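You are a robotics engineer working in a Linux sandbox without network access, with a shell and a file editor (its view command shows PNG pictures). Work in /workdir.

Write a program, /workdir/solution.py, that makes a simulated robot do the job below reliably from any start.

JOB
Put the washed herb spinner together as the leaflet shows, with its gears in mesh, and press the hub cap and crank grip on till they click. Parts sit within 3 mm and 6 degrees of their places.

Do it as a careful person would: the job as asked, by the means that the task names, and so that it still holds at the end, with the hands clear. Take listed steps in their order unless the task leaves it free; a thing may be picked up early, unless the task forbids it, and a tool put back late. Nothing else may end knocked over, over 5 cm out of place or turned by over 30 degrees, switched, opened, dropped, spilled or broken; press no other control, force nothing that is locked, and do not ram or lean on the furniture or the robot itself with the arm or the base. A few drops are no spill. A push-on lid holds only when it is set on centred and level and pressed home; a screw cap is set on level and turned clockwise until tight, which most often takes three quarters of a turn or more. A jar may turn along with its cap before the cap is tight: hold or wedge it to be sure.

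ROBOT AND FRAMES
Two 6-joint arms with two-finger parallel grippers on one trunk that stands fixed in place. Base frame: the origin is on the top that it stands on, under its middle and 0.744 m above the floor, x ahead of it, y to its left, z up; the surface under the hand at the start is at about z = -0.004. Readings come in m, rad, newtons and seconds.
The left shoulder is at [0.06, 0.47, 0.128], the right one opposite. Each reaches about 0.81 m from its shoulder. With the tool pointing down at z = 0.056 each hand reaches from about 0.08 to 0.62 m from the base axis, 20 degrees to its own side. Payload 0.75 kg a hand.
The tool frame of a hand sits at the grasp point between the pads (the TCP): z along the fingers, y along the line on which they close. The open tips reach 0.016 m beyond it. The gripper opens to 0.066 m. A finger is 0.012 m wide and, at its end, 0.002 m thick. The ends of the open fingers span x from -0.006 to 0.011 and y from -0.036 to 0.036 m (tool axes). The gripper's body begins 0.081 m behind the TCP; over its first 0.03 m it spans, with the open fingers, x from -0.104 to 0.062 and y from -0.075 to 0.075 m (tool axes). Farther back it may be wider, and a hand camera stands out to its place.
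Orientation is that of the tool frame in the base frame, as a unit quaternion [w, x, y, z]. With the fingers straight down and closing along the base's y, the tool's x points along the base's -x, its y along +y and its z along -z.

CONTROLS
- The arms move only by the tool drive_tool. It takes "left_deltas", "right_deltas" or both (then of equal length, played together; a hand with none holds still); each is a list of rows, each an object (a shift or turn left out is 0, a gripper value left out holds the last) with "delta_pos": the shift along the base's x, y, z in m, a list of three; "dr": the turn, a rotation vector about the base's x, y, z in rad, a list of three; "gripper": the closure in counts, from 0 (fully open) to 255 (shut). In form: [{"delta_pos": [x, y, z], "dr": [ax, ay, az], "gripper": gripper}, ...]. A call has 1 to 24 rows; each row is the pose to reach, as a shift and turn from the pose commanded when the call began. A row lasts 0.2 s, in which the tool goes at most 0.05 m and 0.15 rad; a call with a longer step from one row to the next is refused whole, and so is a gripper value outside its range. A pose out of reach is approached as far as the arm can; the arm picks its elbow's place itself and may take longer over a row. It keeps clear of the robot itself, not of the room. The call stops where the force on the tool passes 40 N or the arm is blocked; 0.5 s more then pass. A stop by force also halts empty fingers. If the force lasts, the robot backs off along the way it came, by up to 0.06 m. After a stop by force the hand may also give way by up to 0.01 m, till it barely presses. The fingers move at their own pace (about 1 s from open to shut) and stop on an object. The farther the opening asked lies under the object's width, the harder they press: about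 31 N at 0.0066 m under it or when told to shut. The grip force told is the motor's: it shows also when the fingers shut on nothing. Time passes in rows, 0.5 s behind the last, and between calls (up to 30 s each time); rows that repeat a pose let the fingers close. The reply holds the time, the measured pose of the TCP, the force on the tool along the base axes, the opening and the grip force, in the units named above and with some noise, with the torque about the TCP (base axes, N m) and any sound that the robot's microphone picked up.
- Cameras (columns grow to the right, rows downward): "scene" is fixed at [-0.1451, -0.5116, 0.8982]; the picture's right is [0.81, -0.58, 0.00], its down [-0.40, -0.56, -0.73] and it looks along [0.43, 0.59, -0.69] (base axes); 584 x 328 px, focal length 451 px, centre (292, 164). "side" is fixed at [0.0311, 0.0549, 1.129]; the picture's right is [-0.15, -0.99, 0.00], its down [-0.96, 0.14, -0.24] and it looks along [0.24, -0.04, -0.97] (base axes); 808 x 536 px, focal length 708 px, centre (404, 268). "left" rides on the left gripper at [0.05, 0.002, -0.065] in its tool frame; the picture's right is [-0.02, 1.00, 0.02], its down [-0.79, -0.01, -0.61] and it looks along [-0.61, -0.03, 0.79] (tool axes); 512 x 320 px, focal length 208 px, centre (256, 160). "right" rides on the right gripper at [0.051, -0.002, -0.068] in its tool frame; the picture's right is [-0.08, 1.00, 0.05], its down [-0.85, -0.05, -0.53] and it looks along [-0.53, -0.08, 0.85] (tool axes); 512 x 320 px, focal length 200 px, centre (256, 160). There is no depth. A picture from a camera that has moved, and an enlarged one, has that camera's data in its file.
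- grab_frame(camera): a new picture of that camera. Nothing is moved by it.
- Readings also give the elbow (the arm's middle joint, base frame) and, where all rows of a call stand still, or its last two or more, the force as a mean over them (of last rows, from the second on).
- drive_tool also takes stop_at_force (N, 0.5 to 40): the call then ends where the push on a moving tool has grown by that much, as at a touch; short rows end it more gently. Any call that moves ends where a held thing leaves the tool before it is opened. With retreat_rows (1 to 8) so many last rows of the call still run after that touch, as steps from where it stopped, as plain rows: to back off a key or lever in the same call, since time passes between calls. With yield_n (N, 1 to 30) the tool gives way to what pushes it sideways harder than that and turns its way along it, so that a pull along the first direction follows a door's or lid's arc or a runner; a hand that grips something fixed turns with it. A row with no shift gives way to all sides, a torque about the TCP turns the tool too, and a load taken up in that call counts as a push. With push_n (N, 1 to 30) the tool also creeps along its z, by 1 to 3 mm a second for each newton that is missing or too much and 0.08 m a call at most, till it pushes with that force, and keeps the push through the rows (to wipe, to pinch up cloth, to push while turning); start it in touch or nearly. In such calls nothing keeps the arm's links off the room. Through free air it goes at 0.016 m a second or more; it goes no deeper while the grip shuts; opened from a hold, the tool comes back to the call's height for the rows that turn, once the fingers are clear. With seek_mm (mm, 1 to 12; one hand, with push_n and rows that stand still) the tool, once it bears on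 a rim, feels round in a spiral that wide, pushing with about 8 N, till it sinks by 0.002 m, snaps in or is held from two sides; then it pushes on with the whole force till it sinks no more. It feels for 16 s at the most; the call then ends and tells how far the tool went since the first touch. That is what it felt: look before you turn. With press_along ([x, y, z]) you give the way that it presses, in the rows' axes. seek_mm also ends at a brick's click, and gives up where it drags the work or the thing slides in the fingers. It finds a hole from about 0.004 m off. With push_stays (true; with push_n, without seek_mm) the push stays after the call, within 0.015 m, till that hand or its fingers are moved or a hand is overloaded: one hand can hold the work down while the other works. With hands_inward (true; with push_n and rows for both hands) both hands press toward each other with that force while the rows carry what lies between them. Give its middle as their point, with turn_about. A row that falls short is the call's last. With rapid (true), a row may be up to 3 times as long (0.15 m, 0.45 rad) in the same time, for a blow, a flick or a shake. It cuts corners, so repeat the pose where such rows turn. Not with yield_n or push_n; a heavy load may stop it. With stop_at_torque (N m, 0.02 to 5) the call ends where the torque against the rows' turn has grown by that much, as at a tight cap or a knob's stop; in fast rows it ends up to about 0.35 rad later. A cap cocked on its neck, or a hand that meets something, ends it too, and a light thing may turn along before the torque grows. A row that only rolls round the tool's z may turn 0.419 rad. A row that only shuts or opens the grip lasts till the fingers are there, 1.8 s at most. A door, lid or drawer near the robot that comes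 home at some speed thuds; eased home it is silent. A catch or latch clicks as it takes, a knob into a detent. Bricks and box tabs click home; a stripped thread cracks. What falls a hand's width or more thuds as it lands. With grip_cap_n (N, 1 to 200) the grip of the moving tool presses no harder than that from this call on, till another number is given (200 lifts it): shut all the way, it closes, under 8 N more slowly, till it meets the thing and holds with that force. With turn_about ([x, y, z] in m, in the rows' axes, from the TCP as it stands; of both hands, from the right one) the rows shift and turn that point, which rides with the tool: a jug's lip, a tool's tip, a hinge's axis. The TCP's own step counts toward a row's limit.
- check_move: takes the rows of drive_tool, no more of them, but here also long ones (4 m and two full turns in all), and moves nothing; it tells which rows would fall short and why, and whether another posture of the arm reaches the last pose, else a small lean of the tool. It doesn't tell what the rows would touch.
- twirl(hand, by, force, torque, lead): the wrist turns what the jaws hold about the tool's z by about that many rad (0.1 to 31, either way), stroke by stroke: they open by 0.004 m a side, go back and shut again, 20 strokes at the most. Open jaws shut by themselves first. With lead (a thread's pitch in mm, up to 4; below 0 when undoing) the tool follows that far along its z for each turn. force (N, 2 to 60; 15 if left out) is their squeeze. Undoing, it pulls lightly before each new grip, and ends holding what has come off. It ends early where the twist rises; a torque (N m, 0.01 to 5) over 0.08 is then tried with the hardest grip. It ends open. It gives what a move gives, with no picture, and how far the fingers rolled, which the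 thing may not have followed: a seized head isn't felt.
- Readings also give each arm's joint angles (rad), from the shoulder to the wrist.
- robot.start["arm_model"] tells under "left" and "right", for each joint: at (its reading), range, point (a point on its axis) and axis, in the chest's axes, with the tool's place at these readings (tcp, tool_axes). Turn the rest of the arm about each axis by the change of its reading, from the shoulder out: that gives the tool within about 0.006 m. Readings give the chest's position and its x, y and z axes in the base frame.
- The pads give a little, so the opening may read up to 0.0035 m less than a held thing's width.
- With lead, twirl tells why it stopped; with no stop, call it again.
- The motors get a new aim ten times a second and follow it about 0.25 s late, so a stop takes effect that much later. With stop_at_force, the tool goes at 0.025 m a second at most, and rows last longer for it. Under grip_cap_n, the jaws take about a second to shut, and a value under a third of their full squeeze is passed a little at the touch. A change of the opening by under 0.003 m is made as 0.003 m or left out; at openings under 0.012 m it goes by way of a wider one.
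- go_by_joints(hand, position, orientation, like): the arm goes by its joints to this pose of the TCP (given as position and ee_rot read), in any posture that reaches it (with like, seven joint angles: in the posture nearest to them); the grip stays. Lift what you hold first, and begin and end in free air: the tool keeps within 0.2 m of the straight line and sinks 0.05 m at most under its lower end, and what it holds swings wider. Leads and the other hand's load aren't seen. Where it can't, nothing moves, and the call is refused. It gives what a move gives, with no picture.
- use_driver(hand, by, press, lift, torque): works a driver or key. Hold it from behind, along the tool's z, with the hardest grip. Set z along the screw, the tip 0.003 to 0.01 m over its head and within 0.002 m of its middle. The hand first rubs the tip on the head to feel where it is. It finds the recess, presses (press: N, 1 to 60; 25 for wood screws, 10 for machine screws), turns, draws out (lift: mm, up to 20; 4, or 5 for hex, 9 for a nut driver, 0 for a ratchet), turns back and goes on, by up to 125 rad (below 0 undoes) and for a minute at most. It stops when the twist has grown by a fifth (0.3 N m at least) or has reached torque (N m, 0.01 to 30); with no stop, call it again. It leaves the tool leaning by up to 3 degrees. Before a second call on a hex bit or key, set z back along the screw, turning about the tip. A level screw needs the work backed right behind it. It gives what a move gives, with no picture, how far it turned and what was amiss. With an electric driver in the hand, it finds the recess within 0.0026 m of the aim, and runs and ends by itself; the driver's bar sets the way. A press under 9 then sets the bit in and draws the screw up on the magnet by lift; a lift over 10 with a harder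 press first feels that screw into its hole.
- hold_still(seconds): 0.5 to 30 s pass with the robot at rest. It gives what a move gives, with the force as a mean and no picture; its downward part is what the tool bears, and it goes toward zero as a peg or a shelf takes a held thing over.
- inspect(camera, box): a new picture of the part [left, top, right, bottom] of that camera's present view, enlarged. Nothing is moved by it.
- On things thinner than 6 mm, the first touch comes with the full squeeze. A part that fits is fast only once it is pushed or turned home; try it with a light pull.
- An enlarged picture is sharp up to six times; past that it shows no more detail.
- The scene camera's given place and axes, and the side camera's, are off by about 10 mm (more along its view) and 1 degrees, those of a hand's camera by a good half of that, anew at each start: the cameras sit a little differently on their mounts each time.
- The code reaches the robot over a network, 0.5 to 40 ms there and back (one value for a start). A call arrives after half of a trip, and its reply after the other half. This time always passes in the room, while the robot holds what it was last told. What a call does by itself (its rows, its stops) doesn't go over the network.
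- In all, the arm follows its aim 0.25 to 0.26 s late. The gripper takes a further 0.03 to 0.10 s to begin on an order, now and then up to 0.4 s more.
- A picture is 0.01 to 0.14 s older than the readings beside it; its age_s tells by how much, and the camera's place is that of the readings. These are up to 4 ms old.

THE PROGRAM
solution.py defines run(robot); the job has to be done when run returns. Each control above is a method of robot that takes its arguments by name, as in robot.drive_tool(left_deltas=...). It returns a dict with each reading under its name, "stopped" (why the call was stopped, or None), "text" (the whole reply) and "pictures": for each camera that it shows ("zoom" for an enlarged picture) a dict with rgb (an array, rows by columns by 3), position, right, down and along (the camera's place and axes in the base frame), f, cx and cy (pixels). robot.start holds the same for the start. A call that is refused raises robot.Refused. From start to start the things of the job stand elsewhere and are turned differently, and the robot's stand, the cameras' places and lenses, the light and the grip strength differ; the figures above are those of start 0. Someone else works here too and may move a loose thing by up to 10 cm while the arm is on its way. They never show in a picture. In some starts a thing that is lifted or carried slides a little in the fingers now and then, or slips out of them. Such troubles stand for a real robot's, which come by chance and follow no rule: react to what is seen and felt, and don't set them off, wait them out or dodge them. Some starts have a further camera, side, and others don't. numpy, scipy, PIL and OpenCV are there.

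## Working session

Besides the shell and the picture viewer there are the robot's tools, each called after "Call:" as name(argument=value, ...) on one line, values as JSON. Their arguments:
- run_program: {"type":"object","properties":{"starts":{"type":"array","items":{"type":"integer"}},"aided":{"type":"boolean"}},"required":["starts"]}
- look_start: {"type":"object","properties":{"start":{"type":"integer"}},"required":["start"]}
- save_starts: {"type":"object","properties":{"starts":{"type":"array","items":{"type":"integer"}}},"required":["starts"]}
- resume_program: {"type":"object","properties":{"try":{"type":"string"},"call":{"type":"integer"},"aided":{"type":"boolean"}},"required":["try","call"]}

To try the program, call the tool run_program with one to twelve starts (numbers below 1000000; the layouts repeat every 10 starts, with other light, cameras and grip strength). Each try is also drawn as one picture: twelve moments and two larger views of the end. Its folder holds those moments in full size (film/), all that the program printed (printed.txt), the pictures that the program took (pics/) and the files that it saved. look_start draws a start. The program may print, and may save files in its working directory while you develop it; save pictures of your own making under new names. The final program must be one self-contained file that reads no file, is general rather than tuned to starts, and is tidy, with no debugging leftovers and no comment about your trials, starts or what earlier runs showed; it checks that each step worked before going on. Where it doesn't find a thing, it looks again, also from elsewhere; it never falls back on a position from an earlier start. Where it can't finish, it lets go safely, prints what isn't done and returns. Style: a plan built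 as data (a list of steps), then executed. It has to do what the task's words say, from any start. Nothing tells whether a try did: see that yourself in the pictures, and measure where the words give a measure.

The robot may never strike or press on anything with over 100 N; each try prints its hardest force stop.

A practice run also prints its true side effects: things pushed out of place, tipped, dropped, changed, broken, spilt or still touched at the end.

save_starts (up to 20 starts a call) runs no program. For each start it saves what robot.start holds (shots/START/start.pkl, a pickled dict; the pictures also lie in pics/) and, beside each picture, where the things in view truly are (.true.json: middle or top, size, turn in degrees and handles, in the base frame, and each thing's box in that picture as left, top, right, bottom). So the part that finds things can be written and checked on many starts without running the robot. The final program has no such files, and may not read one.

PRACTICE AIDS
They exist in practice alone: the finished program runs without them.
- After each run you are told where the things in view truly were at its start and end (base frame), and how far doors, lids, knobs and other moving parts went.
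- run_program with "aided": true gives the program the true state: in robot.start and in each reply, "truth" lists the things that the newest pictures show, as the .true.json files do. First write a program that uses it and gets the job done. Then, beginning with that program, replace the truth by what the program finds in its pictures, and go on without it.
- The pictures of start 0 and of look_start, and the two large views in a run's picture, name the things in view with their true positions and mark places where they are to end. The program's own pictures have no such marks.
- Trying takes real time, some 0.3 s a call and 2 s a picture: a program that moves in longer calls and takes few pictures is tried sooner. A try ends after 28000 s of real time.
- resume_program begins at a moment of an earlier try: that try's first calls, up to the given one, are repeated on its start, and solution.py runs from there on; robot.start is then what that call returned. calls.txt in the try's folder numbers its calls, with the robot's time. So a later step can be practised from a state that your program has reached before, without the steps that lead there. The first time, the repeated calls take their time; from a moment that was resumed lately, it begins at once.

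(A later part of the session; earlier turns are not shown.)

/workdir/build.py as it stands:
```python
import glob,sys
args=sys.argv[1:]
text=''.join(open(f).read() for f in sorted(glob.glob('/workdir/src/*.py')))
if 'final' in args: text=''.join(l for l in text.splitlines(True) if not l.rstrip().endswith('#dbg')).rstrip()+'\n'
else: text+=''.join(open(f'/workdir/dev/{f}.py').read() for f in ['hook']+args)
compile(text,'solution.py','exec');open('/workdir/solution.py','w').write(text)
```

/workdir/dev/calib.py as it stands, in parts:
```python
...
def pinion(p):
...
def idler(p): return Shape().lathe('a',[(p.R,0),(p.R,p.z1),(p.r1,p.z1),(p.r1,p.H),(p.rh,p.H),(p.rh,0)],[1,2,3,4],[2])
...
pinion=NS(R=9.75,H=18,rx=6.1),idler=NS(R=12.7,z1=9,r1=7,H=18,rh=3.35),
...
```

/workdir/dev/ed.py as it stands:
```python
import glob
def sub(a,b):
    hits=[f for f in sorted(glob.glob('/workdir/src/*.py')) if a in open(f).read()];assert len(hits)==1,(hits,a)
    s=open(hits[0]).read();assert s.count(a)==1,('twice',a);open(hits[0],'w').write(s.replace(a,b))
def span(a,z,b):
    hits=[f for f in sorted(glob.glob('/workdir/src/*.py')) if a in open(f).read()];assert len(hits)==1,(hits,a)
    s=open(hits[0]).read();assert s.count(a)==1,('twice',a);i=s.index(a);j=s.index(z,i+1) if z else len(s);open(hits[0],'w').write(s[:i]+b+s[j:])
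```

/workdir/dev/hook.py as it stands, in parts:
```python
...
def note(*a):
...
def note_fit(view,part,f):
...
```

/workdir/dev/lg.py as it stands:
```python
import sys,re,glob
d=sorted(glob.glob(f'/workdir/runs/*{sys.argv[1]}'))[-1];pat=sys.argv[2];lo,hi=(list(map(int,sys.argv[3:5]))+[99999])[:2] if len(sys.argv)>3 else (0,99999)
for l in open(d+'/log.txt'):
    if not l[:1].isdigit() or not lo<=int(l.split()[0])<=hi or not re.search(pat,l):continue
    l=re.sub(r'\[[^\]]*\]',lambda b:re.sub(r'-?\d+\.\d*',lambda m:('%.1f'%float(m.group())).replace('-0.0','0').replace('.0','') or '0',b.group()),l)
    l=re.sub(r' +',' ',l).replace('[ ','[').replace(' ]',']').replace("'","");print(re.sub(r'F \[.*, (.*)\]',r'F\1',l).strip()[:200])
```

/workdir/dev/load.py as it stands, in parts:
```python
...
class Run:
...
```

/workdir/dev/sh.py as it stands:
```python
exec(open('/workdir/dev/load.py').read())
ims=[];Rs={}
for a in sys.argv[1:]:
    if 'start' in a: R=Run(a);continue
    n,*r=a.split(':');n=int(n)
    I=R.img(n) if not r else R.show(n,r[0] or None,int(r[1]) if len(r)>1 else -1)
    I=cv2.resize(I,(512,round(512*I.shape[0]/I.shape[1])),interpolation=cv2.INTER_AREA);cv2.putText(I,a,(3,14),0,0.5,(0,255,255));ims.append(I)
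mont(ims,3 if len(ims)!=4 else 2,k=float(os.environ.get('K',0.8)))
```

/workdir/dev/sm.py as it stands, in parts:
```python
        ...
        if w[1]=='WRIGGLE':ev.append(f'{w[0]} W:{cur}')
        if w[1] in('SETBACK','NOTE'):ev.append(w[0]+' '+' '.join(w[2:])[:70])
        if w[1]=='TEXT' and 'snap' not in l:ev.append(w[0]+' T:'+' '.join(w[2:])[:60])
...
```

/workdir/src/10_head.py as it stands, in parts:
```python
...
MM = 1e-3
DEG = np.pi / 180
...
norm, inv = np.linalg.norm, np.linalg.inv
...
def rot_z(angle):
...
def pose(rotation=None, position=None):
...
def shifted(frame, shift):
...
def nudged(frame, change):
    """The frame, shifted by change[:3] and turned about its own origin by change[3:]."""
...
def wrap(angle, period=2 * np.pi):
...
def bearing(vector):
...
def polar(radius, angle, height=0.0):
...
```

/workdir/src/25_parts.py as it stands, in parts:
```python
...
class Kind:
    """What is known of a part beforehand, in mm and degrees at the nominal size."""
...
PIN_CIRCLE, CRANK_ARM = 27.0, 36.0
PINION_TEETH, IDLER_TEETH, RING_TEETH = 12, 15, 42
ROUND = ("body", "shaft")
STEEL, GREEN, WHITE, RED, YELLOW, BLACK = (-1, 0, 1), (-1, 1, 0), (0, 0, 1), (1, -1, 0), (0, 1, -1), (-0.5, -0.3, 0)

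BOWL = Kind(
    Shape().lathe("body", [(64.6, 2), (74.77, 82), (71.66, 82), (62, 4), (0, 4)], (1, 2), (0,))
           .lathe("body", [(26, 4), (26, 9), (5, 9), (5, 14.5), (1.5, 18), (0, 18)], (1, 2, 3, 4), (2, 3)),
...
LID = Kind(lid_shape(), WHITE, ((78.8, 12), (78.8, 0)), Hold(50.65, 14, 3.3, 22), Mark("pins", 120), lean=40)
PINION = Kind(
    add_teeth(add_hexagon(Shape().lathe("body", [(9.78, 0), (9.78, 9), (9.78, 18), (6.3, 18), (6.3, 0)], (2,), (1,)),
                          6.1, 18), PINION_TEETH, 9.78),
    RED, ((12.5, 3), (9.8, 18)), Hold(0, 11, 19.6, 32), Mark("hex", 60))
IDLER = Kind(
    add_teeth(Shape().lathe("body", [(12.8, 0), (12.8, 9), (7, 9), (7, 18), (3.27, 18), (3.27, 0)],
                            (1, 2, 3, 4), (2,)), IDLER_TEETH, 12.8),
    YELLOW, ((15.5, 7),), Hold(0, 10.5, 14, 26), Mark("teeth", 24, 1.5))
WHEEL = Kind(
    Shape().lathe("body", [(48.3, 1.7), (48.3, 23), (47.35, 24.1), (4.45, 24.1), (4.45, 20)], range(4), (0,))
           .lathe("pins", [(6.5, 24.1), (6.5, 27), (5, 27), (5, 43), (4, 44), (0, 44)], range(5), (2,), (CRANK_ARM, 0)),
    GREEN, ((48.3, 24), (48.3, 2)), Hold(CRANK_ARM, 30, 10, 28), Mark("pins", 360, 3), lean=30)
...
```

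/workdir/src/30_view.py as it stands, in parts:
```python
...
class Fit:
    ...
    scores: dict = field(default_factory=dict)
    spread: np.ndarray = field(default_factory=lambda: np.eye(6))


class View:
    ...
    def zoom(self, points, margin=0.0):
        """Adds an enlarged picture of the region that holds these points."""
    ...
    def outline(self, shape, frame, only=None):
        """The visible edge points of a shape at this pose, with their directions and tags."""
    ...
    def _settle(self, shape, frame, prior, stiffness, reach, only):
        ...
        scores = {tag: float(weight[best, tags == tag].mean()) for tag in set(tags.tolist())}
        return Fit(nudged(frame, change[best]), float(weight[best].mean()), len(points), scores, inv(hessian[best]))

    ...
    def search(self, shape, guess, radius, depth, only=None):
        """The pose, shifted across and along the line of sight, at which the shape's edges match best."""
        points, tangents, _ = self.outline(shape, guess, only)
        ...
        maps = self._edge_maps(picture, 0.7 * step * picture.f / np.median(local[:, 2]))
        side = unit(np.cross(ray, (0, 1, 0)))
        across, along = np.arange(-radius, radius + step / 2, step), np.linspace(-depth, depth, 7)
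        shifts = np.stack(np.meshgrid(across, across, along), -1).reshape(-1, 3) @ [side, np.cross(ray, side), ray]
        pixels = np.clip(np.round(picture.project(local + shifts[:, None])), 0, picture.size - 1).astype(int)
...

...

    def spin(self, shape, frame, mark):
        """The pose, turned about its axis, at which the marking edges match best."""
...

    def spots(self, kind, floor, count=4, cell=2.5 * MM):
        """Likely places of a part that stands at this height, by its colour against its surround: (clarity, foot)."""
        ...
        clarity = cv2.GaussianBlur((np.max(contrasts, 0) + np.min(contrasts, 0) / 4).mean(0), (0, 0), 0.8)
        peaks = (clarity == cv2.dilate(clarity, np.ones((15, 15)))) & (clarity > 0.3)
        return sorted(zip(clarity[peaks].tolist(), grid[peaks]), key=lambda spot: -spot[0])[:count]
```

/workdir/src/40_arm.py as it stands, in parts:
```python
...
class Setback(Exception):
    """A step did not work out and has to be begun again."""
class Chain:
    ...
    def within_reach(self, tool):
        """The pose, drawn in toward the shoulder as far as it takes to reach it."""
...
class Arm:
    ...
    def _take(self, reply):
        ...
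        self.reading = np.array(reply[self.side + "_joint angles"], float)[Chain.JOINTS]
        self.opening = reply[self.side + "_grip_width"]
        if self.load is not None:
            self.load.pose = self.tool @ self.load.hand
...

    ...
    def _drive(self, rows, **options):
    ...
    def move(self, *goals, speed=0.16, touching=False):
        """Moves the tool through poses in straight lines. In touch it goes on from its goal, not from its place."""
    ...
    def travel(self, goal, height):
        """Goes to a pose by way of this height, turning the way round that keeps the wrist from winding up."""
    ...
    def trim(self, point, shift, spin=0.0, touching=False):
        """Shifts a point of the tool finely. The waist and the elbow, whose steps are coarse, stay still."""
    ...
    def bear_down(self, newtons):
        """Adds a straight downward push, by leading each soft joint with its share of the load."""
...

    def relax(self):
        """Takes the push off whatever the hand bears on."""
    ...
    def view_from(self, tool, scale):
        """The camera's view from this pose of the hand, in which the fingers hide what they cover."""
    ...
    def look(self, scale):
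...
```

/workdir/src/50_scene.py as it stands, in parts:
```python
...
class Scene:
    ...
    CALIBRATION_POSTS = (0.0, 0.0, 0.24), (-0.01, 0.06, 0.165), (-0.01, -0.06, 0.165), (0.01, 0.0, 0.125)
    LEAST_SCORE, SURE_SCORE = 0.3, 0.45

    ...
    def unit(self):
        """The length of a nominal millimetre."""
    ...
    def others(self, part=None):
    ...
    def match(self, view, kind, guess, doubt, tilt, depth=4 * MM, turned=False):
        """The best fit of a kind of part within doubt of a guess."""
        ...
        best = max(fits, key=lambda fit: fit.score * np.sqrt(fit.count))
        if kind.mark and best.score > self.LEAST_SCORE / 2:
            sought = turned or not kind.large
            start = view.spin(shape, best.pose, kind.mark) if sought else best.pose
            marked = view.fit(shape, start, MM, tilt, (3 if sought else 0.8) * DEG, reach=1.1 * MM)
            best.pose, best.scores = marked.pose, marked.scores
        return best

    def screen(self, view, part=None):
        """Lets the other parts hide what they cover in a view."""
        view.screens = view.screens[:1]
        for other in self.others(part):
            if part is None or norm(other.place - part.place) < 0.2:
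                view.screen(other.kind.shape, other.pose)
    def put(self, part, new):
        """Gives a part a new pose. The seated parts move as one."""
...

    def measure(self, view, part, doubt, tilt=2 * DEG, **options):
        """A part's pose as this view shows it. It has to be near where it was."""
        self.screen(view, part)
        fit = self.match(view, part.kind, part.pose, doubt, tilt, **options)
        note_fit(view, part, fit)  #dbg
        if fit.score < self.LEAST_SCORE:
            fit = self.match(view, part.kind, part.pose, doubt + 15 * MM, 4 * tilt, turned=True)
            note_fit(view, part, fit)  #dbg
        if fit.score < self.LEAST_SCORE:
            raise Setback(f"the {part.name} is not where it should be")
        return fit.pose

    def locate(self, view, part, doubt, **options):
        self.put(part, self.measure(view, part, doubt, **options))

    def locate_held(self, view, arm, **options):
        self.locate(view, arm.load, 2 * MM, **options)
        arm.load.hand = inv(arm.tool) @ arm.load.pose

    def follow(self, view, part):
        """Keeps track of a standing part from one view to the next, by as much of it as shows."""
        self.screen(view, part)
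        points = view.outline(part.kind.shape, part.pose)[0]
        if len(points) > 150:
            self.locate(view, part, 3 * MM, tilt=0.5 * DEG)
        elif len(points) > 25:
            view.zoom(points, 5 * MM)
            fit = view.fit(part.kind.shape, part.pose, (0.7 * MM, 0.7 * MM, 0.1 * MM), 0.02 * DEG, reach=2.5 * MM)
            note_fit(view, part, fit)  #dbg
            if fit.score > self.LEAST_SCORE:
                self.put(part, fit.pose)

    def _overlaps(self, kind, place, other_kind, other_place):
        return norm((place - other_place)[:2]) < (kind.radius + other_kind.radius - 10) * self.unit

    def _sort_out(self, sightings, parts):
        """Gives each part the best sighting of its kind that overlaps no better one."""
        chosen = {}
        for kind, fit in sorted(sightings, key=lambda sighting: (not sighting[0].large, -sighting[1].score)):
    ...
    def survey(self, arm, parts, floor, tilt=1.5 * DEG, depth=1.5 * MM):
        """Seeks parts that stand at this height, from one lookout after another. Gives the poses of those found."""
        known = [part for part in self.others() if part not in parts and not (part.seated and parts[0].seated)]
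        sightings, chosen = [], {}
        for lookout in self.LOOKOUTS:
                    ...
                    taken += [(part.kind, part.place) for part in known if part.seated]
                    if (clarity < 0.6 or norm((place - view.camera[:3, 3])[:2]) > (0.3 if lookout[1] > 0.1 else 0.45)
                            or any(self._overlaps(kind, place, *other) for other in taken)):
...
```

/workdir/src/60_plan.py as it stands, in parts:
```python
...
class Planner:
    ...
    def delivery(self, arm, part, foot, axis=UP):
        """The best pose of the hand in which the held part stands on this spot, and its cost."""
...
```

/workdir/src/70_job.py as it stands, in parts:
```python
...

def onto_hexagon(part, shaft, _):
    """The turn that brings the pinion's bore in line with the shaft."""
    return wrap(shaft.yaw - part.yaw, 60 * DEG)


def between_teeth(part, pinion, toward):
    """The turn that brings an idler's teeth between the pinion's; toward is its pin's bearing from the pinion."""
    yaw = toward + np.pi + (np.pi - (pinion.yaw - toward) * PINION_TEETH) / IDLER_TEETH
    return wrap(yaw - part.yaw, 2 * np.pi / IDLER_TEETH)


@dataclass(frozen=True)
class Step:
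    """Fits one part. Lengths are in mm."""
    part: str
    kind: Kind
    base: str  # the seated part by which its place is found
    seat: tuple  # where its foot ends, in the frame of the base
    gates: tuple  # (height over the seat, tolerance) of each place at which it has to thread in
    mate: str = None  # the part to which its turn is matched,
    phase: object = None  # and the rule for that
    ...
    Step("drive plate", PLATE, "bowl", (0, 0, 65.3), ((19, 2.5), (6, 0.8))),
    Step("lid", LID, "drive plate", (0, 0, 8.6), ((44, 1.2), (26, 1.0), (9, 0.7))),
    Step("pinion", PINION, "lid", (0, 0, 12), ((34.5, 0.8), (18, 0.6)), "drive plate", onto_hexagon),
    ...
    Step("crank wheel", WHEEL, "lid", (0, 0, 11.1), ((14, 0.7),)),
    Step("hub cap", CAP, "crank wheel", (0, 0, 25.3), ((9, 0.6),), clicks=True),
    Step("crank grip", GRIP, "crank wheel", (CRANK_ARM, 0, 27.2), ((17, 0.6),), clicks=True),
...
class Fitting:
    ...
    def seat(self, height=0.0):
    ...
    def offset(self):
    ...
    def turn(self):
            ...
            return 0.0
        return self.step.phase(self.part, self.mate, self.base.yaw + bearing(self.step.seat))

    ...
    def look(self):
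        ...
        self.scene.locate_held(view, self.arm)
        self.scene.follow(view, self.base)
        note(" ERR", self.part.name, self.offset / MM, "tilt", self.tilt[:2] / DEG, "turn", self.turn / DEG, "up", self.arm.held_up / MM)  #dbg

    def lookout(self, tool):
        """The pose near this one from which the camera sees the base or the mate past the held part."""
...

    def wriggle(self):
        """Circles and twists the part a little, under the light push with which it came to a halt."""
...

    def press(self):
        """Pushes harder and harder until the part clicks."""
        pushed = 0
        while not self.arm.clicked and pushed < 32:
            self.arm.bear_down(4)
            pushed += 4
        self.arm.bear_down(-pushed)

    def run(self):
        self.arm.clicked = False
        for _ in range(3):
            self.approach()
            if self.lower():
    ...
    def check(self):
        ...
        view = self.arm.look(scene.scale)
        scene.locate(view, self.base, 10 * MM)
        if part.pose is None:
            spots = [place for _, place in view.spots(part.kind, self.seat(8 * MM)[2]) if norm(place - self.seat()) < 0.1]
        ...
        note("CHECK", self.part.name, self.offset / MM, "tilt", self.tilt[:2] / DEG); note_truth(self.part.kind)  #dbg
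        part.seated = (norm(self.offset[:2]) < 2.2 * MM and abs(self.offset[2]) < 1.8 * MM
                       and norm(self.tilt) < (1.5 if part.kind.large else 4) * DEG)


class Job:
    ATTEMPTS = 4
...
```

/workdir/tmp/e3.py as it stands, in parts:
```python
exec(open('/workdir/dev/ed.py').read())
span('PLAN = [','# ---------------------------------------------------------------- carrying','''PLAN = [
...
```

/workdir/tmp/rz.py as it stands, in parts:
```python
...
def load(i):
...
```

```bash
cd /workdir && cat > tmp/e4.py <<'EOF'
exec(open('/workdir/dev/ed.py').read())
span("STEEL, GREEN, WHITE, RED","\nBOWL = Kind(",'''STEEL, GREEN, WHITE = (-2.4, 1.6, 0.8), (-1.3, 1.6, -0.3), (-0.5, 0.5, 1.2)
RED, YELLOW, BLACK = (1.2, -1.5, 0), (-0.3, 1.6, -1.2), (-0.5, -0.3, 0)
''')
sub("clarity < 0.6 or norm((place","norm((place")
sub("(clarity > 0.3)","(clarity > 0.42)")
sub("floor, count=4,","floor, count=5,")
sub("        known = [part for part in self.others() if part not in parts and not (part.seated and parts[0].seated)]\n",
    "        stack_lost = any(part.seated for part in parts)\n        known = [part for part in self.others() if part not in parts and not (part.seated and stack_lost)]\n")
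sub('''        side = unit(np.cross(ray, (0, 1, 0)))
''','''        axes = np.vstack([guess[:3, :2].T @ self.camera[:3, :3], ray])
''')
sub(" @ [side, np.cross(ray, side), ray]"," @ axes")
sub("The pose, shifted across and along the line of sight,","The pose, shifted sideways and along the line of sight,")
span("    def spin(self, shape, frame, mark):","    def spots(",'''    def spin(self, shape, frame, mark, loyalty):
        """The pose, turned about its axis, at which the marking edges match best. The given turn gets a head start."""
        slack = (0.5 if mark.tag == "pins" else 0.15) * MM
        best, most = frame, self.support(shape, frame, [mark.tag], slack) + loyalty
        if not loyalty or most < 0.5:
            for angle in np.arange(-mark.period / 2, mark.period / 2, mark.step):
                turned = frame @ pose(rot_z(angle * DEG))
                support = self.support(shape, turned, [mark.tag], slack)
                if support > most:
                    best, most = turned, support
        return best

''')
span("        if kind.mark and best.score > self.LEAST_SCORE / 2:","    def screen(self, view, part=None)",'''        if kind.mark and best.score > self.LEAST_SCORE / 2:
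            if turned or len(view.outline(shape, best.pose, [kind.mark.tag])[0]) >= 16:
                start = view.spin(shape, best.pose, kind.mark, loyalty=0.12 * (kind.large and not turned))
                marked = view.fit(shape, start, (MM, MM, min(depth, MM)), tilt, 2 * DEG, reach=1.1 * MM)
                best.marked, best.scores = marked.scores.get(kind.mark.tag, 0) > self.LEAST_MARK, marked.scores
                if best.marked or turned:
                    best.pose = marked.pose
        return best

''')
sub("    spread: np.ndarray = field(default_factory=lambda: np.eye(6))\n","    marked: bool = False  # whether the edges that show its turn were seen\n")
sub(", len(points), scores, inv(hessian[best]))",", len(points), scores)")
sub("LEAST_SCORE, SURE_SCORE = 0.3, 0.45","LEAST_SCORE, SURE_SCORE, LEAST_MARK = 0.3, 0.45, 0.27")
sub('''    def screen(self, view, part=None):
        """Lets the other parts hide what they cover in a view."""''','''    def screen(self, view, part):
        """Lets the parts around this one hide what they cover in a view."""''')
sub("if part is None or norm(other.place - part.place) < 0.2:","if norm(other.place - part.place) < 0.2:")
span("    def measure(self, view, part, doubt","    def _overlaps",'''    def measure(self, view, part, doubt, tilt=2 * DEG, **options):
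        """The fit of a part in this view. It has to be near where it was."""
        self.screen(view, part)
        fit = self.match(view, part.kind, part.pose, doubt, tilt, **options)
        note_fit(view, part, fit)  #dbg
        if fit.score < self.SURE_SCORE:
            wider = self.match(view, part.kind, part.pose, doubt + 15 * MM, 4 * tilt)
            note_fit(view, part, wider)  #dbg
            fit = wider if wider.score > fit.score + 0.05 else fit
        if fit.score < self.LEAST_SCORE:
            raise Setback(f"the {part.name} is not where it should be")
        return fit

    def locate(self, view, part, doubt, **options):
        fit = self.measure(view, part, doubt, **options)
        self.put(part, fit.pose)
        return fit

    def locate_held(self, view, arm, **options):
        self.locate(view, arm.load, 2 * MM, **options)
        arm.load.hand = inv(arm.tool) @ arm.load.pose

    def follow(self, view, part, doubt):
        """Keeps track of a standing part. Unless much of it shows, its height and tilt are taken as known."""
        self.screen(view, part)
        points = view.outline(part.kind.shape, part.pose, ROUND)[0]
        if len(points) > 140 and np.ptp(points[:, :2], axis=0).min() > 50 * MM:
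            self.locate(view, part, doubt, tilt=0.3 * DEG)
        elif len(points) > 55:
            self.locate(view, part, doubt, tilt=0.03 * DEG, depth=0.1 * MM)
        elif len(points) > 20:
            view.zoom(points, 5 * MM)
            fit = view.fit(part.kind.shape, part.pose, (0.3 * MM, 0.3 * MM, 0.1 * MM), 0.02 * DEG, reach=2.5 * MM)
            note_fit(view, part, fit)  #dbg
            if fit.score > self.SURE_SCORE:
                self.put(part, fit.pose)

''')
span("def onto_hexagon","@dataclass(frozen=True)\nclass Step",'''def onto_hexagon(part, shaft, _):
    """The turn that brings the pinion's bore in line with the shaft."""
    return wrap(shaft.yaw - part.yaw, 60 * DEG)


def beside_pinion(part, pinion, seat):
    """The turn that brings an idler's teeth between the pinion's."""
    outward = bearing(seat - pinion.place)
    yaw = outward - (pinion.yaw - outward) * PINION_TEETH / IDLER_TEETH
    return wrap(yaw - part.yaw, 2 * np.pi / IDLER_TEETH)


def around_idlers(part, idler, seat):
    """The turn that brings the teeth inside the wheel between those of an idler."""
    outward = bearing(idler.place - seat)
    yaw = outward + (idler.yaw - outward) * IDLER_TEETH / RING_TEETH
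    return wrap(yaw - part.yaw, 2 * np.pi / RING_TEETH)


''')
span('    Step("lid", LID,','    Step("hub cap"','''    Step("lid", LID, "drive plate", (0, 0, 8.6), ((40, 1.2), (21, 1.0), (9, 0.7))),
    Step("pinion", PINION, "lid", (0, 0, 12), ((34.5, 0.8), (17, 0.5)), "drive plate", onto_hexagon),
    *(Step(f"idler {i + 1}", IDLER, "lid", tuple(polar(PIN_CIRCLE, i * 120 * DEG, 12)), ((17.5, 0.7), (13.5, 0.5)),
           "pinion", beside_pinion) for i in range(3)),
    Step("crank wheel", WHEEL, "lid", (0, 0, 11.1), ((15, 0.7),), "idler 3", around_idlers),
''')
sub("return self.step.phase(self.part, self.mate, self.base.yaw + bearing(self.step.seat))","return self.step.phase(self.part, self.mate, self.seat())")
sub("self.scene.follow(view, self.base)","self.scene.follow(view, self.base, 3 * MM)")
span("    def lookout(self, tool):","    def wriggle(self):",'''    def lookouts(self, tool):
        """Poses on three sides of this one from which the camera sees base and mate past the held part, best first."""
        def worth(there):
            total = -0.6 * norm(there[:3, 3] - tool[:3, 3]) / MM
            for target in filter(None, (self.base, self.mate)):
                view = self.arm.view_from(there, self.scene.scale)
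                view.screen(self.part.kind.shape, there @ self.part.hand, 1.2 * self.scene.unit)
                for other in self.scene.others(target):
                    if other.seated:
                        view.screen(other.kind.shape, other.pose)
                tags = view.outline(target.kind.shape, target.pose)[2]
                marks = ~np.isin(tags, ROUND)
                total += min(np.sum(~marks), 200) + 3 * min(np.sum(marks), 70)
            return total

        sides = [[self.arm.chain.within_reach(shifted(tool, polar(radius * MM, (side + angle) * DEG)))
                  for radius in (25, 50, 85, 120) for angle in (0, 30, 60, 90)] for side in (0, 120, 240)]
        return sorted((max(poses, key=worth) for poses in sides), key=worth, reverse=True)

    def sight(self):
        """Measures base and mate from a lookout. Tells whether the turns that matter were seen."""
        view = self.arm.look(self.scene.scale)
        self.scene.locate_held(view, self.arm)
        seen = self.scene.locate(view, self.base, 15 * MM, tilt=0.3 * DEG).marked or not any(self.step.seat[:2])
        note(" PEEK", self.offset / MM, seen)  #dbg
        if seen and self.mate is not None:
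            fit = self.scene.measure(view, self.mate, 2 * MM, tilt=0.1 * DEG, depth=0.1 * MM, turned=True)
            self.mate.pose, seen = fit.pose, fit.marked
        return seen

    def approach(self):
        """Brings the part over its seat, by way of a place from which that can be seen."""
        height = (self.step.gates[0][0] + 24) * MM
        tool, cost = self.job.planner.delivery(self.arm, self.part, self.seat(height))
        if np.isinf(cost):
            raise Setback(f"the seat of the {self.part.name} is out of reach")
        for lookout in self.lookouts(tool):
            self.job.travel(self.arm, lookout, self.part)
            if self.sight():
                self.arm.move(self.tool(height - 10 * MM), speed=0.08)
                return self.look()
            note("NOTE unmarked")  #dbg
        raise Setback(f"the seat of the {self.part.name} can't be made out")

    def align(self, height, tolerance):
        """Centres, levels and turns the part this high over its seat."""
        for count in range(16):
            miss = self.seat(height) - self.part.place
            patience = 1 + count / 8
            aside, upward = norm(self.offset[:2]), abs(miss[2])
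            crooked = abs(self.turn) > (0.7 if self.part.kind.large else 1.5) * DEG * patience
            if aside > 3.5 * MM or upward > 5 * MM or norm(self.tilt) > 1.7 * DEG * patience:
                self.arm.move(self.tool(height + min(1.5 * MM + norm(miss) / 10, 6 * MM)), speed=0.05)
            elif aside > tolerance * patience or upward > 2 * MM or crooked:
                gain = 0.7 if aside < 1.5 * MM else 1.0
                self.arm.trim(self.part.place, miss * (gain, gain, upward > 1.2 * MM), self.turn)
            else:
                return
            self.look()
        raise Setback(f"the {self.part.name} does not come in line with its seat")

    def sink(self, height):
        """Lowers the part to this height, or until it bears on something. Tells whether it got there."""
        for count in range(16):
            left = self.offset[2] - height
            if left < 0.6 * MM or self.arm.held_up > 4 * MM and count:
                break
            shift = -self.base.pose[:3, 2] * np.clip(left, 2.5 * MM, (7 if count == 0 or height < 5 * MM else 14) * MM)
            if count == 0:
                self.arm.trim(self.part.place, shift)
            else:
                level = np.clip(self.tilt, -DEG, DEG) * (self.arm.held_up < 2 * MM)
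                change = nudged(self.part.pose, np.r_[shift, level]) @ inv(self.part.pose)
                self.arm.move(change @ self.arm.goal, speed=0.025, touching=True)
            self.look()
            if height > self.step.drop * MM and self.offset[2] < height + 1.8 * MM:
                break
        return self.offset[2] < height + (3.5 if self.step.clicks else 1.8) * MM

''')
span("    def press(self):","    def run(self):\n        self.arm.clicked",'''    def press(self):
        """Pushes harder and harder until the part clicks, but not so hard that the robot stops."""
        pushed = 0
        while not self.arm.clicked and pushed < 48 and self.arm.force < 35:
            more = 4 if self.arm.force < 29 else 2
            self.arm.bear_down(more)
            pushed += more
        if not self.arm.clicked:
            self.arm.pause(3)
        self.arm.bear_down(-pushed)

''')
sub('''        self.opening = reply[self.side + "_grip_width"]
''','''        self.opening, self.force = reply[self.side + "_grip_width"], norm(reply[self.side + "_wrist_force"])
''')
sub('''    def relax(self):''','''    def pause(self, seconds):
        self._drive([{"delta_pos": [0, 0, 0]}] * round(5 * seconds))

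    def relax(self):''')
sub("        scene.locate(view, self.base, 10 * MM)\n","        scene.follow(view, self.base, 10 * MM)\n")
sub("abs(self.offset[2]) < 1.8 * MM\n","-4 * MM < self.offset[2] < 1.8 * MM\n")
EOF
python tmp/e4.py && python build.py && sed -i 's/np.abs(misfits(x)).max(), misfits(x).round() if known else ..)/np.abs(misfits(x)).max())/' src/50_scene.py && python build.py
```

```text
(no output)
```

```bash
cd /workdir && cat > tmp/e5.py <<'EOF'
exec(open('/workdir/dev/ed.py').read())
span("        part.seated = (norm(self.offset[:2])","class Job:",'''        slack = (4 if self.step.clicks and self.arm.clicked else 2) * MM
        part.seated = (norm(self.offset[:2]) < 1.2 * slack and -5 * MM < self.offset[2] < slack
                       and norm(self.tilt) < (1.6 if part.kind.large else 5) * DEG)


''')
EOF
python tmp/e5.py && python build.py
```

```text
(no output)
```

Call:
run_program(starts=[42,43,44,49,50,51], aided=true)

```text
start 42: the program ran to its end; ended at 806 s after 1076 calls; force stops 0; side effects: none; picture: runs/020_start42/film.png
truly, at the start (base frame, m): spinner bowl middle [0.449, 0.158, 0.039], turned -63.0 degrees; spinner basket middle [0.477, 0.378, 0.029], turned -102.0 degrees; drive plate middle [0.315, 0.378, 0.026], turned -80.0 degrees; spinner lid middle [0.483, -0.02, 0.012], turned -83.0 degrees; pinion gear middle [0.245, 0.233, 0.008], turned -87.0 degrees; idler gear middle [0.308, 0.491, 0.008], turned -116.0 degrees; idler gear middle [0.318, 0.15, 0.008], turned -108.0 degrees; idler gear middle [0.304, 0.071, 0.008], turned -82.0 degrees; crank wheel middle [0.289, -0.04, 0.02], turned -61.0 degrees; hub cap middle [0.424, -0.161, 0.006], turned 73.0 degrees; crank grip middle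 [0.294, -0.113, 0.013], turned 60.0 degrees; filter housing middle [0.366, -0.208, 0.06], turned 66.0 degrees; filter housing middle [0.293, -0.251, 0.06], turned 112.0 degrees; filter housing middle [0.515, -0.241, 0.06], turned 31.0 degrees; resin cartridge middle [0.352, -0.331, 0.045], turned -121.0 degrees; carbon cartridge middle [0.294, -0.372, 0.045], turned -99.0 degrees
truly, at the end (base frame, m): spinner bowl middle [0.451, 0.157, 0.039], turned -60.0 degrees; spinner basket middle [0.451, 0.157, 0.038], turned -100.0 degrees; drive plate middle [0.452, 0.157, 0.089], turned -111.0 degrees; spinner lid middle [0.452, 0.157, 0.084], turned -125.0 degrees; pinion gear middle [0.452, 0.157, 0.092], turned -50.0 degrees; idler gear middle [0.437, 0.135, 0.092], turned 178.0 degrees; idler gear middle [0.44, 0.18, 0.092], turned -136.0 degrees; idler gear middle [0.478, 0.155, 0.092], turned 79.0 degrees; crank wheel middle [0.452, 0.157, 0.104], turned 112.0 degrees; hub cap middle [0.452, 0.157, 0.113], turned -95.0 degrees; crank grip middle [0.439, 0.189, 0.122], turned 103.0 degrees; carbon cartridge middle [0.294, -0.372, 0.045], turned -99.0 degrees; purple lolly stick middle [0.254, 0.627, 0.047], turned -82.0 degrees; seal ring middle [0.196, -0.455, 0.015], turned -71.0 degrees; orange lolly stick middle [0.328, 0.637, 0.047], turned -82.0 degrees; resin cartridge middle [0.352, -0.331, 0.045], turned -121.0 degrees

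start 43: the program ran to its end; ended at 296 s after 396 calls; force stops 1, the hardest at 40 N; side effects: none; picture: runs/020_start43/film.png
truly, at the start (base frame, m): spinner bowl middle [0.367, 0.237, 0.038], turned -86.0 degrees; spinner basket middle [0.438, 0.434, 0.029], turned -74.0 degrees; drive plate middle [0.286, 0.413, 0.026], turned -70.0 degrees; spinner lid middle [0.455, 0.041, 0.012], turned -91.0 degrees; pinion gear middle [0.365, -0.064, 0.008], turned -120.0 degrees; idler gear middle [0.206, 0.243, 0.008], turned -44.0 degrees; idler gear middle [0.261, 0.194, 0.008], turned -91.0 degrees; idler gear middle [0.348, 0.533, 0.008], turned -116.0 degrees; crank wheel middle [0.318, 0.027, 0.02], turned -77.0 degrees; hub cap middle [0.218, -0.023, 0.006], turned 99.0 degrees; crank grip middle [0.214, 0.147, 0.013], turned 138.0 degrees; carbon cartridge middle [0.345, -0.331, 0.045], turned -83.0 degrees; filter base middle [0.483, -0.537, 0.022], turned -107.0 degrees; resin cartridge middle [0.418, -0.291, 0.045], turned -66.0 degrees; seal ring middle [0.326, -0.625, 0.01], turned -85.0 degrees; sediment cartridge middle [0.487, -0.271, 0.045], turned -30.0 degrees
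truly, at the end (base frame, m): spinner bowl middle [0.367, 0.235, 0.038], turned -92.0 degrees; spinner basket middle [0.367, 0.235, 0.038], turned -109.0 degrees; drive plate middle [0.367, 0.234, 0.088], turned -82.0 degrees; spinner lid middle [0.281, 0.314, 0.053], turned -127.0 degrees; pinion gear middle [0.365, -0.064, 0.008], turned -120.0 degrees; idler gear middle [0.206, 0.243, 0.008], turned -44.0 degrees; idler gear middle [0.261, 0.194, 0.008], turned -91.0 degrees; idler gear middle [0.348, 0.533, 0.008], turned -116.0 degrees; crank wheel middle [0.318, 0.027, 0.02], turned -77.0 degrees; hub cap middle [0.218, -0.023, 0.006], turned 99.0 degrees; crank grip middle [0.214, 0.147, 0.013], turned 138.0 degrees; seal ring middle [0.301, -0.459, 0.015], turned -90.0 degrees; purple lolly stick middle [0.27, 0.632, 0.047], turned -70.0 degrees; seal ring middle [0.3, -0.558, 0.015], turned -90.0 degrees; carbon cartridge middle [0.345, -0.331, 0.045], turned -83.0 degrees; seal rest middle [0.3, -0.558, 0.006], turned -90.0 degrees
Not fitted: lid, pinion, idler 1, idler 2, idler 3, crank wheel, hub cap, crank grip - the left arm stopped (stopped in row 9 (left hand): the held thing left the tool; the commanded pose is now the measured one)

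start 44: the program ran to its end; ended at 315 s after 395 calls; force stops 0; side effects: none; picture: runs/020_start44/film.png
truly, at the start (base frame, m): spinner bowl middle [0.408, 0.157, 0.033], turned -84.0 degrees; spinner basket middle [0.246, 0.369, 0.023], turned -121.0 degrees; drive plate middle [0.455, 0.406, 0.02], turned -80.0 degrees; spinner lid middle [0.468, -0.068, 0.007], turned -103.0 degrees; pinion gear middle [0.237, 0.5, 0.003], turned -98.0 degrees; idler gear middle [0.262, 0.233, 0.003], turned -93.0 degrees; idler gear middle [0.225, 0.157, 0.003], turned -84.0 degrees; idler gear middle [0.327, -0.175, 0.003], turned -127.0 degrees; crank wheel middle [0.282, -0.045, 0.015], turned -83.0 degrees; hub cap middle [0.256, 0.041, 0.001], turned 112.0 degrees; crank grip middle [0.358, -0.103, 0.007], turned 102.0 degrees; sediment cartridge middle [0.485, -0.409, 0.04], turned -105.0 degrees; filter housing middle [0.343, -0.33, 0.051], turned 102.0 degrees; filter base middle [0.405, -0.563, 0.016], turned -113.0 degrees; resin cartridge middle [0.284, -0.381, 0.04], turned -107.0 degrees; seal ring middle [0.237, -0.504, 0.009], turned -108.0 degrees
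truly, at the end (base frame, m): spinner bowl middle [0.407, 0.157, 0.033], turned -84.0 degrees; spinner basket middle [0.408, 0.157, 0.032], turned -128.0 degrees; drive plate middle [0.408, 0.157, 0.081], turned -110.0 degrees; spinner lid middle [0.369, 0.417, 0.007], turned -36.0 degrees; pinion gear middle [0.237, 0.5, 0.003], turned -98.0 degrees; idler gear middle [0.262, 0.233, 0.003], turned -93.0 degrees; idler gear middle [0.225, 0.157, 0.003], turned -84.0 degrees; idler gear middle [0.327, -0.175, 0.003], turned -127.0 degrees; crank wheel middle [0.282, -0.045, 0.015], turned -83.0 degrees; hub cap middle [0.256, 0.041, 0.001], turned 112.0 degrees; crank grip middle [0.358, -0.103, 0.007], turned 102.0 degrees; resin cartridge middle [0.284, -0.381, 0.04], turned -107.0 degrees; purple lolly stick middle [0.278, 0.612, 0.042], turned -91.0 degrees; carbon cartridge middle [0.217, -0.375, 0.04], turned -78.0 degrees; orange lolly stick middle [0.353, 0.611, 0.042], turned -91.0 degrees; filter housing middle [0.343, -0.33, 0.051], turned 102.0 degrees
Not fitted: lid, pinion, idler 1, idler 2, idler 3, crank wheel, hub cap, crank grip - the bowl is nowhere to be seen

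start 49: the program ran to its end; ended at 609 s after 932 calls; force stops 0; side effects: none; picture: runs/020_start49/film.png
truly, at the start (base frame, m): spinner bowl middle [0.38, 0.207, 0.034], turned -101.0 degrees; spinner basket middle [0.279, 0.39, 0.025], turned -108.0 degrees; drive plate middle [0.471, 0.399, 0.021], turned -90.0 degrees; spinner lid middle [0.458, 0.006, 0.008], turned -87.0 degrees; pinion gear middle [0.253, 0.084, 0.004], turned -62.0 degrees; idler gear middle [0.409, -0.142, 0.004], turned -124.0 degrees; idler gear middle [0.226, 0.155, 0.004], turned -93.0 degrees; idler gear middle [0.306, 0.505, 0.004], turned -68.0 degrees; crank wheel middle [0.305, -0.021, 0.016], turned -60.0 degrees; hub cap middle [0.162, 0.23, 0.002], turned 72.0 degrees; crank grip middle [0.332, -0.162, 0.009], turned 95.0 degrees; filter housing middle [0.249, -0.27, 0.061], turned 99.0 degrees; filter housing middle [0.397, -0.255, 0.061], turned 96.0 degrees; filter housing middle [0.501, -0.243, 0.061], turned 52.0 degrees; resin cartridge middle [0.321, -0.318, 0.041], turned -72.0 degrees; herb spinner leaflet middle [0.679, 0.214, 0.132], turned -91.0 degrees
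truly, at the end (base frame, m): spinner bowl middle [0.381, 0.206, 0.034], turned -102.0 degrees; spinner basket middle [0.382, 0.206, 0.033], turned -121.0 degrees; drive plate middle [0.383, 0.206, 0.083], turned -116.0 degrees; spinner lid middle [0.383, 0.206, 0.078], turned -57.0 degrees; pinion gear middle [0.383, 0.206, 0.085], turned -52.0 degrees; idler gear middle [0.357, 0.205, 0.085], turned -86.0 degrees; idler gear middle [0.396, 0.185, 0.085], turned -111.0 degrees; crank wheel middle [0.383, 0.206, 0.097], turned 19.0 degrees; hub cap middle [0.383, 0.206, 0.106], turned 105.0 degrees; crank grip middle [0.415, 0.217, 0.115], turned -60.0 degrees; carbon cartridge middle [0.296, -0.388, 0.041], turned -45.0 degrees; seal ring middle [0.199, -0.464, 0.01], turned -84.0 degrees; purple lolly stick middle [0.3, 0.651, 0.043], turned -104.0 degrees; orange lolly stick middle [0.372, 0.632, 0.043], turned -104.0 degrees; resin cartridge middle [0.321, -0.318, 0.041], turned -72.0 degrees; seal ring middle [0.21, -0.559, 0.01], turned -84.0 degrees

start 50: the program ran to its end; ended at 695 s after 1120 calls; force stops 0; side effects: none; picture: runs/020_start50/film.png
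truly, at the start (base frame, m): spinner bowl middle [0.38, 0.183, 0.036], turned -63.0 degrees; spinner basket middle [0.268, 0.36, 0.026], turned -121.0 degrees; drive plate middle [0.453, 0.37, 0.023], turned -97.0 degrees; spinner lid middle [0.459, -0.045, 0.009], turned -102.0 degrees; pinion gear middle [0.518, 0.448, 0.005], turned -72.0 degrees; idler gear middle [0.269, -0.138, 0.005], turned -94.0 degrees; idler gear middle [0.26, 0.169, 0.005], turned -111.0 degrees; idler gear middle [0.256, 0.121, 0.005], turned -63.0 degrees; crank wheel middle [0.322, -0.016, 0.017], turned -99.0 degrees; hub cap middle [0.225, 0.013, 0.003], turned 87.0 degrees; crank grip middle [0.173, 0.218, 0.009], turned 78.0 degrees; sediment cartridge middle [0.452, -0.395, 0.042], turned -106.0 degrees; resin cartridge middle [0.34, -0.371, 0.042], turned -116.0 degrees; filter base middle [0.369, -0.571, 0.019], turned -107.0 degrees; filter housing middle [0.486, -0.293, 0.056], turned 103.0 degrees; seal ring middle [0.226, -0.458, 0.012], turned -92.0 degrees
truly, at the end (base frame, m): spinner bowl middle [0.38, 0.182, 0.036], turned -62.0 degrees; spinner basket middle [0.38, 0.182, 0.035], turned -134.0 degrees; drive plate middle [0.379, 0.182, 0.086], turned -129.0 degrees; spinner lid middle [0.379, 0.182, 0.081], turned -89.0 degrees; pinion gear middle [0.378, 0.182, 0.088], turned -126.0 degrees; idler gear middle [0.401, 0.195, 0.088], turned -59.0 degrees; idler gear middle [0.356, 0.194, 0.088], turned -154.0 degrees; idler gear middle [0.379, 0.156, 0.088], turned -132.0 degrees; crank wheel middle [0.378, 0.183, 0.1], turned -113.0 degrees; hub cap middle [0.379, 0.182, 0.11], turned 117.0 degrees; crank grip middle [0.365, 0.15, 0.119], turned 93.0 degrees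; resin cartridge middle [0.34, -0.371, 0.042], turned -116.0 degrees; carbon cartridge middle [0.209, -0.366, 0.042], turned -140.0 degrees; purple lolly stick middle [0.29, 0.614, 0.044], turned -92.0 degrees; seal ring middle [0.226, -0.458, 0.012], turned -92.0 degrees; orange lolly stick middle [0.365, 0.612, 0.044], turned -92.0 degrees

start 51: the program ran to its end; ended at 654 s after 1009 calls; force stops 0; side effects: none; picture: runs/020_start51/film.png
truly, at the start (base frame, m): spinner bowl middle [0.424, 0.183, 0.036], turned -88.0 degrees; spinner basket middle [0.486, 0.329, 0.026], turned -93.0 degrees; drive plate middle [0.259, 0.361, 0.023], turned -89.0 degrees; spinner lid middle [0.442, -0.026, 0.009], turned -67.0 degrees; pinion gear middle [0.239, 0.217, 0.005], turned -39.0 degrees; idler gear middle [0.301, 0.171, 0.005], turned -76.0 degrees; idler gear middle [0.378, -0.137, 0.005], turned -70.0 degrees; idler gear middle [0.328, -0.107, 0.005], turned -89.0 degrees; crank wheel middle [0.292, 0.002, 0.017], turned -125.0 degrees; hub cap middle [0.2, 0.08, 0.003], turned 124.0 degrees; crank grip middle [0.421, 0.446, 0.009], turned 71.0 degrees; filter base middle [0.387, -0.556, 0.02], turned -89.0 degrees; resin cartridge middle [0.375, -0.335, 0.042], turned -136.0 degrees; sediment cartridge middle [0.494, -0.339, 0.042], turned -140.0 degrees; carbon cartridge middle [0.286, -0.332, 0.042], turned -43.0 degrees; seal ring middle [0.234, -0.462, 0.011], turned -109.0 degrees
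truly, at the end (base frame, m): spinner bowl middle [0.426, 0.181, 0.036], turned -88.0 degrees; spinner basket middle [0.426, 0.18, 0.035], turned -118.0 degrees; drive plate middle [0.426, 0.18, 0.086], turned -94.0 degrees; spinner lid middle [0.427, 0.18, 0.081], turned -21.0 degrees; pinion gear middle [0.426, 0.18, 0.089], turned -35.0 degrees; idler gear middle [0.451, 0.171, 0.089], turned -83.0 degrees; idler gear middle [0.406, 0.163, 0.089], turned 139.0 degrees; idler gear middle [0.422, 0.206, 0.089], turned -30.0 degrees; crank wheel middle [0.427, 0.179, 0.101], turned -134.0 degrees; hub cap middle [0.426, 0.18, 0.111], turned 170.0 degrees; crank grip middle [0.402, 0.154, 0.12], turned -64.0 degrees; seal ring middle [0.234, -0.462, 0.011], turned -109.0 degrees; carbon cartridge middle [0.286, -0.332, 0.042], turned -43.0 degrees; purple lolly stick middle [0.233, 0.628, 0.044], turned -87.0 degrees; orange lolly stick middle [0.308, 0.632, 0.044], turned -87.0 degrees; resin cartridge middle [0.375, -0.335, 0.042], turned -136.0 degrees
```

```bash
cd /workdir; sed -i "s/if w\[1\]=='TEXT' and 'snap' not in l:.*/pass/; s/ev.append(w\[0\]+' '+' '.join(w\[2:\])\[:70\])/ev.append(w[0]+' '+re.sub(r'the |arm stopped .stopped in row .*?: ','',' '.join(w[2:]))[:40])/" dev/sm.py; python dev/sm.py 020; python dev/lg.py 020_start43 'ERR|see lid|PEEK|PICK|SET|grip' 215 400 | sed 's/ yaw.*//; s/{.*}//' | cut -c1-100 | head -48
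```

```text
start42 DONE 1076 | 453 idler 2 is not where it should be | 607 W:idler 3 | 648 idler 3 is not where it should be | 815 hub cap is not where it should be
start43 FAIL 396 | 209 lid is not where it should be | 326 left force on tool passed its limit at 4 | 359 bowl is nowhere to be seen | 381 left held thing left tool; commanded pos
start44 FAIL 395 | 276 drive plate is not where it should be | 309 bowl is nowhere to be seen | 339 bowl is nowhere to be seen | 370 bowl is nowhere to be seen
start49 DONE 932 | 490 W:idler 1 | 783 W:hub cap
start50 DONE 1120 | 135 basket has been moved | 809 idler 3 is not seated
start51 DONE 1009 | 114 left held thing left tool; commanded pos | 392 W:lid | 575 W:idler 1 | 759 unmarked
245 spot grip 1.11 0.83 157 off 4 [215.7 143.6 -0.9] [-0.2 0.2]
246 spot grip 0.8 0.12 157 off 174 [354.7 44 -1.1] [1.5 1]
246 PICK lid left -60.0 0.0 -1 0.04 [435.8 96.9 0.7]
250 see lid 0.7 440  d [-1.2 0.5 -0.5 -0.2 -0.1 0.1] z 0.16 tilt [-0.1 0.2]
253 see lid 0.72 433  d [0.3 -0.3 0.6 -0.1 -0.1 0] z 0.71 tilt [-0.1 0.2]
256 see lid 0.69 415  d [0.2 0.8 -0.4 0.1 0 0] z 0.28 tilt [-0.1 0.1]
259 see lid 0.66 420  d [0.1 0.3 -0.1 0.1 0 0.1] z 0.21 tilt [-0.1 0]
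260 grip 2.7 3.18
262 see lid 0.69 380  d [-0.3 -0.1 0 -0.1 0.1 -0.1] z 0.22 tilt [-0.1 0.1]
265 see lid 0.67 379  d [0 0 -0.1 -0.1 0.1 0.1] z 36.53 tilt [-0.1 0.2]
268 see lid 0.66 376  d [0 0 -0.2 -0.1 0.1 -0.1] z 129.05 tilt [0.2 0.1]
270 PEEK [-53.4 -18.1 65.5] True
273 see lid 0.63 375  d [0 0 0 0 0 0] z 120.43 tilt [-0.2 0.1]
273 ERR lid [0.1 -0.5 57] tilt [0.1 0.2] turn 0.0 up 2.94
276 see lid 0.65 375  d [0 0 0 0 0 0] z 107.93 tilt [-0.1 0.1]
276 ERR lid [1 -0.9 44.5] tilt [0.1 0.2] turn 0.0 up 0.37
279 see lid 0.65 376  d [0 0.1 0.1 0.1 -0.1 0] z 105.61 tilt [0.2 -0.4]
280 ERR lid [-0.3 -0.2 42.2] tilt [-0.3 -0.1] turn 0.0 up 1.13
283 see lid 0.65 376  d [0 0 0 0 0 0] z 96.19 tilt [1.1 -1.3]
285 ERR lid [3.8 1.8 24.4] tilt [-1.3 -1.1] turn 0.0 up -2.4
288 see lid 0.67 365  d [0 -0.1 0 -0.1 0 0] z 97.18 tilt [0.2 -0.1]
289 ERR lid [1.9 1.2 25.4] tilt [-0.1 -0.2] turn 0.0 up 0.81
292 see lid 0.65 368  d [0 0 0 0 0 0] z 96.22 tilt [0.3 0.1]
293 ERR lid [1.5 0 24.5] tilt [0.1 -0.3] turn 0.0 up 1.56
296 see lid 0.67 366  d [0 0 0 0 0 -0.1] z 92.08 tilt [1.5 -0.5]
297 ERR lid [-1.9 0.1 20.5] tilt [-0.5 -1.5] turn 0.0 up -2.16
300 see lid 0.66 364  d [0 0 0 0 0 0] z 95.18 tilt [0.9 0.1]
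301 ERR lid [0.5 -0.3 23.6] tilt [0.1 -0.9] turn 0.0 up 1.01
304 see lid 0.66 364  d [0 0 0 0 0 0] z 88.62 tilt [1.3 -0.4]
305 ERR lid [0.5 -0.4 17.3] tilt [-0.5 -1.3] turn 0.0 up 0.38
308 see lid 0.67 362  d [0 0 0 0 0 0] z 82.67 tilt [0.6 0.1]
309 ERR lid [0.1 -0.8 11.5] tilt [0.1 -0.6] turn 0.0 up 0.86
312 see lid 0.66 366  d [0 0 0 0 0 0] z 82.89 tilt [0.4 -0.1]
313 ERR lid [0.6 0.1 11.8] tilt [-0.1 -0.4] turn 0.0 up 0.09
316 see lid 0.67 362  d [0 0 -0.1 0 0 0] z 76.24 tilt [1 -0.7]
317 ERR lid [0.1 0.2 5.2] tilt [-0.7 -1.1] turn 0.0 up 0.41
320 see lid 0.64 363  d [-0.1 0.2 0.3 0.6 0.1 0.1] z 71.57 tilt [0.2 -0.5]
321 ERR lid [-0.3 0.3 0.8] tilt [-0.5 -0.2] turn 0.0 up 0.67
324 see lid 0.66 359  d [-0.1 0 -0.1 0 0.2 0] z 70.79 tilt [-0.1 0.1]
325 ERR lid [-0.3 0.2 0.2] tilt [0 0.1] turn 0.0 up 2.34
326 SETBACK the left arm stopped (stopped in row 2 (left hand): the force on the tool passed its lim
359 SETBACK the bowl is nowhere to be seen
381 SETBACK the left arm stopped (stopped in row 9 (left hand): the held thing left the tool; the co
```

```bash
cd /workdir && grep -E "^32[0-9] " runs/020_start43/log.txt | grep -v see | cut -c1-330; python - <<'EOF'
exec(open('/workdir/dev/load.py').read())
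R=Run('020_start43')
for a in R.arm:
    if 313<=a['n']<=330 or 378<=a['n']<=383: print(a['n'],a['side'],a['F'],round(a['w']*1e3,1),((a['aim']-a['q'])*1e3).round())
EOF
python dev/lg.py 020_start43 'see drive' 278 290;  python dev/lg.py 020_start44 'see drive|ERR' 262 277 | cut -c1-130; python dev/sh.py 020_start43 284:plate 324:lid 380 020_start44 275:plate 020_start42 453: 648: 815: 020_start50 809:idler 809:lid
```

```text
321  ERR lid [-0.27  0.31  0.75] tilt [-0.51 -0.18] turn 0.0 up 0.67
322    move left [-0.09  0.24 -2.29 -0.51 -0.18 -0.  ] miss [-0.34 -0.25  2.34  0.01 -0.21  0.24] W [1.27 1.03 1.01 0.34 0.93 0.77]
325  ERR lid [-0.29  0.22  0.18] tilt [-0.01  0.08] turn 0.0 up 2.34
326    TEXT stopped in row 2 (left hand): the force on the tool passed its limit at 40 N (the readings are from after the stop); the commanded pose is now the measured one stops so far: 1, the hardest at 40 N | stopped in row 2 (left hand): the force on the tool passed its limit at 40 N (the readings are from after the stop); th
326 SETBACK the left arm stopped (stopped in row 2 (left hand): the force on the tool passed its limit at 40 N (the readings are from after the stop); the commanded pose is now the measured one)
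327 snap scene
328    TEXT None stops so far: 1, the hardest at 40 N
328    move right [ 1.06 -0.3  -0.47  0.    0.03 -0.12] miss [ 1.   -0.    0.   -0.   -0.29 -0.23] W [0.97 1.   1.   0.55 0.94 1.04]
329    TEXT None stops so far: 1, the hardest at 40 N
314 left [-1.0, 1.0, 2.5] 2.7 [  1. -16.  -3.   2.  -8.   3.]
318 left [5.4, -5.4, 1.3] 2.7 [  6. -38.   6.  -0. -10.   2.]
322 left [5.1, -5.7, 2.0] 2.7 [ -7. -34.   6.   5. -11.  -8.]
326 left [-2.2, 2.6, 0.3] 1.7 [  9. -31. -11.  -1.  -7.   6.]
328 right [0.9, -0.6, 1.8] 65.9 [ -4.  -4. -30.  -2.   6.   1.]
329 right [0.5, -0.4, 2.0] 65.9 [ -4.  -4. -30.  -2.   6.   1.]
330 right [0.3, -1.4, 0.9] 65.9 [ -4.  -4. -30.  -2.   6.   1.]
379 left [-8.9, 6.4, -6.4] 1.5 [-12.  -5. -51.  10.  17. -10.]
381 left [-0.6, 0.0, -1.1] 0.0 [ -2. -20. -22.  13.  17.   1.]
383 right [-2.6, -2.0, -3.0] 65.9 [  4.  -1. -42.  -2.  10.   1.]
280 see drive plate 0.14 28 {shaft: 0.14} d [0.2 0.3 0 0 0 0] z 55.17 tilt [0.1 0] yaw -18.2
284 see drive plate 0.34 63 {shaft: 0.34} d [1.6 -0.1 0.1 0 0 0] z 55.24 tilt [0.1 0] yaw -18.2
285 see drive plate 0.72 61 {shaft: 0.72} d [-4.5 -0.6 8.3 0 0 0] z 63.51 tilt [0 0] yaw -18.2
289 see drive plate 0.69 65 {shaft: 0.69} d [-1.6 0.5 -0.1 0 0 0] z 63.46 tilt [0 0] yaw -18.2
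275 see drive plate 0.0 0 d [0 0 0 0 0 0] z 55.98 tilt [-0.2 0] yaw -48.6
276 see drive plate 0.0 0 d [0 0 0 0 0 0] z 55.98 tilt [-0.2 0] yaw -48.6
```

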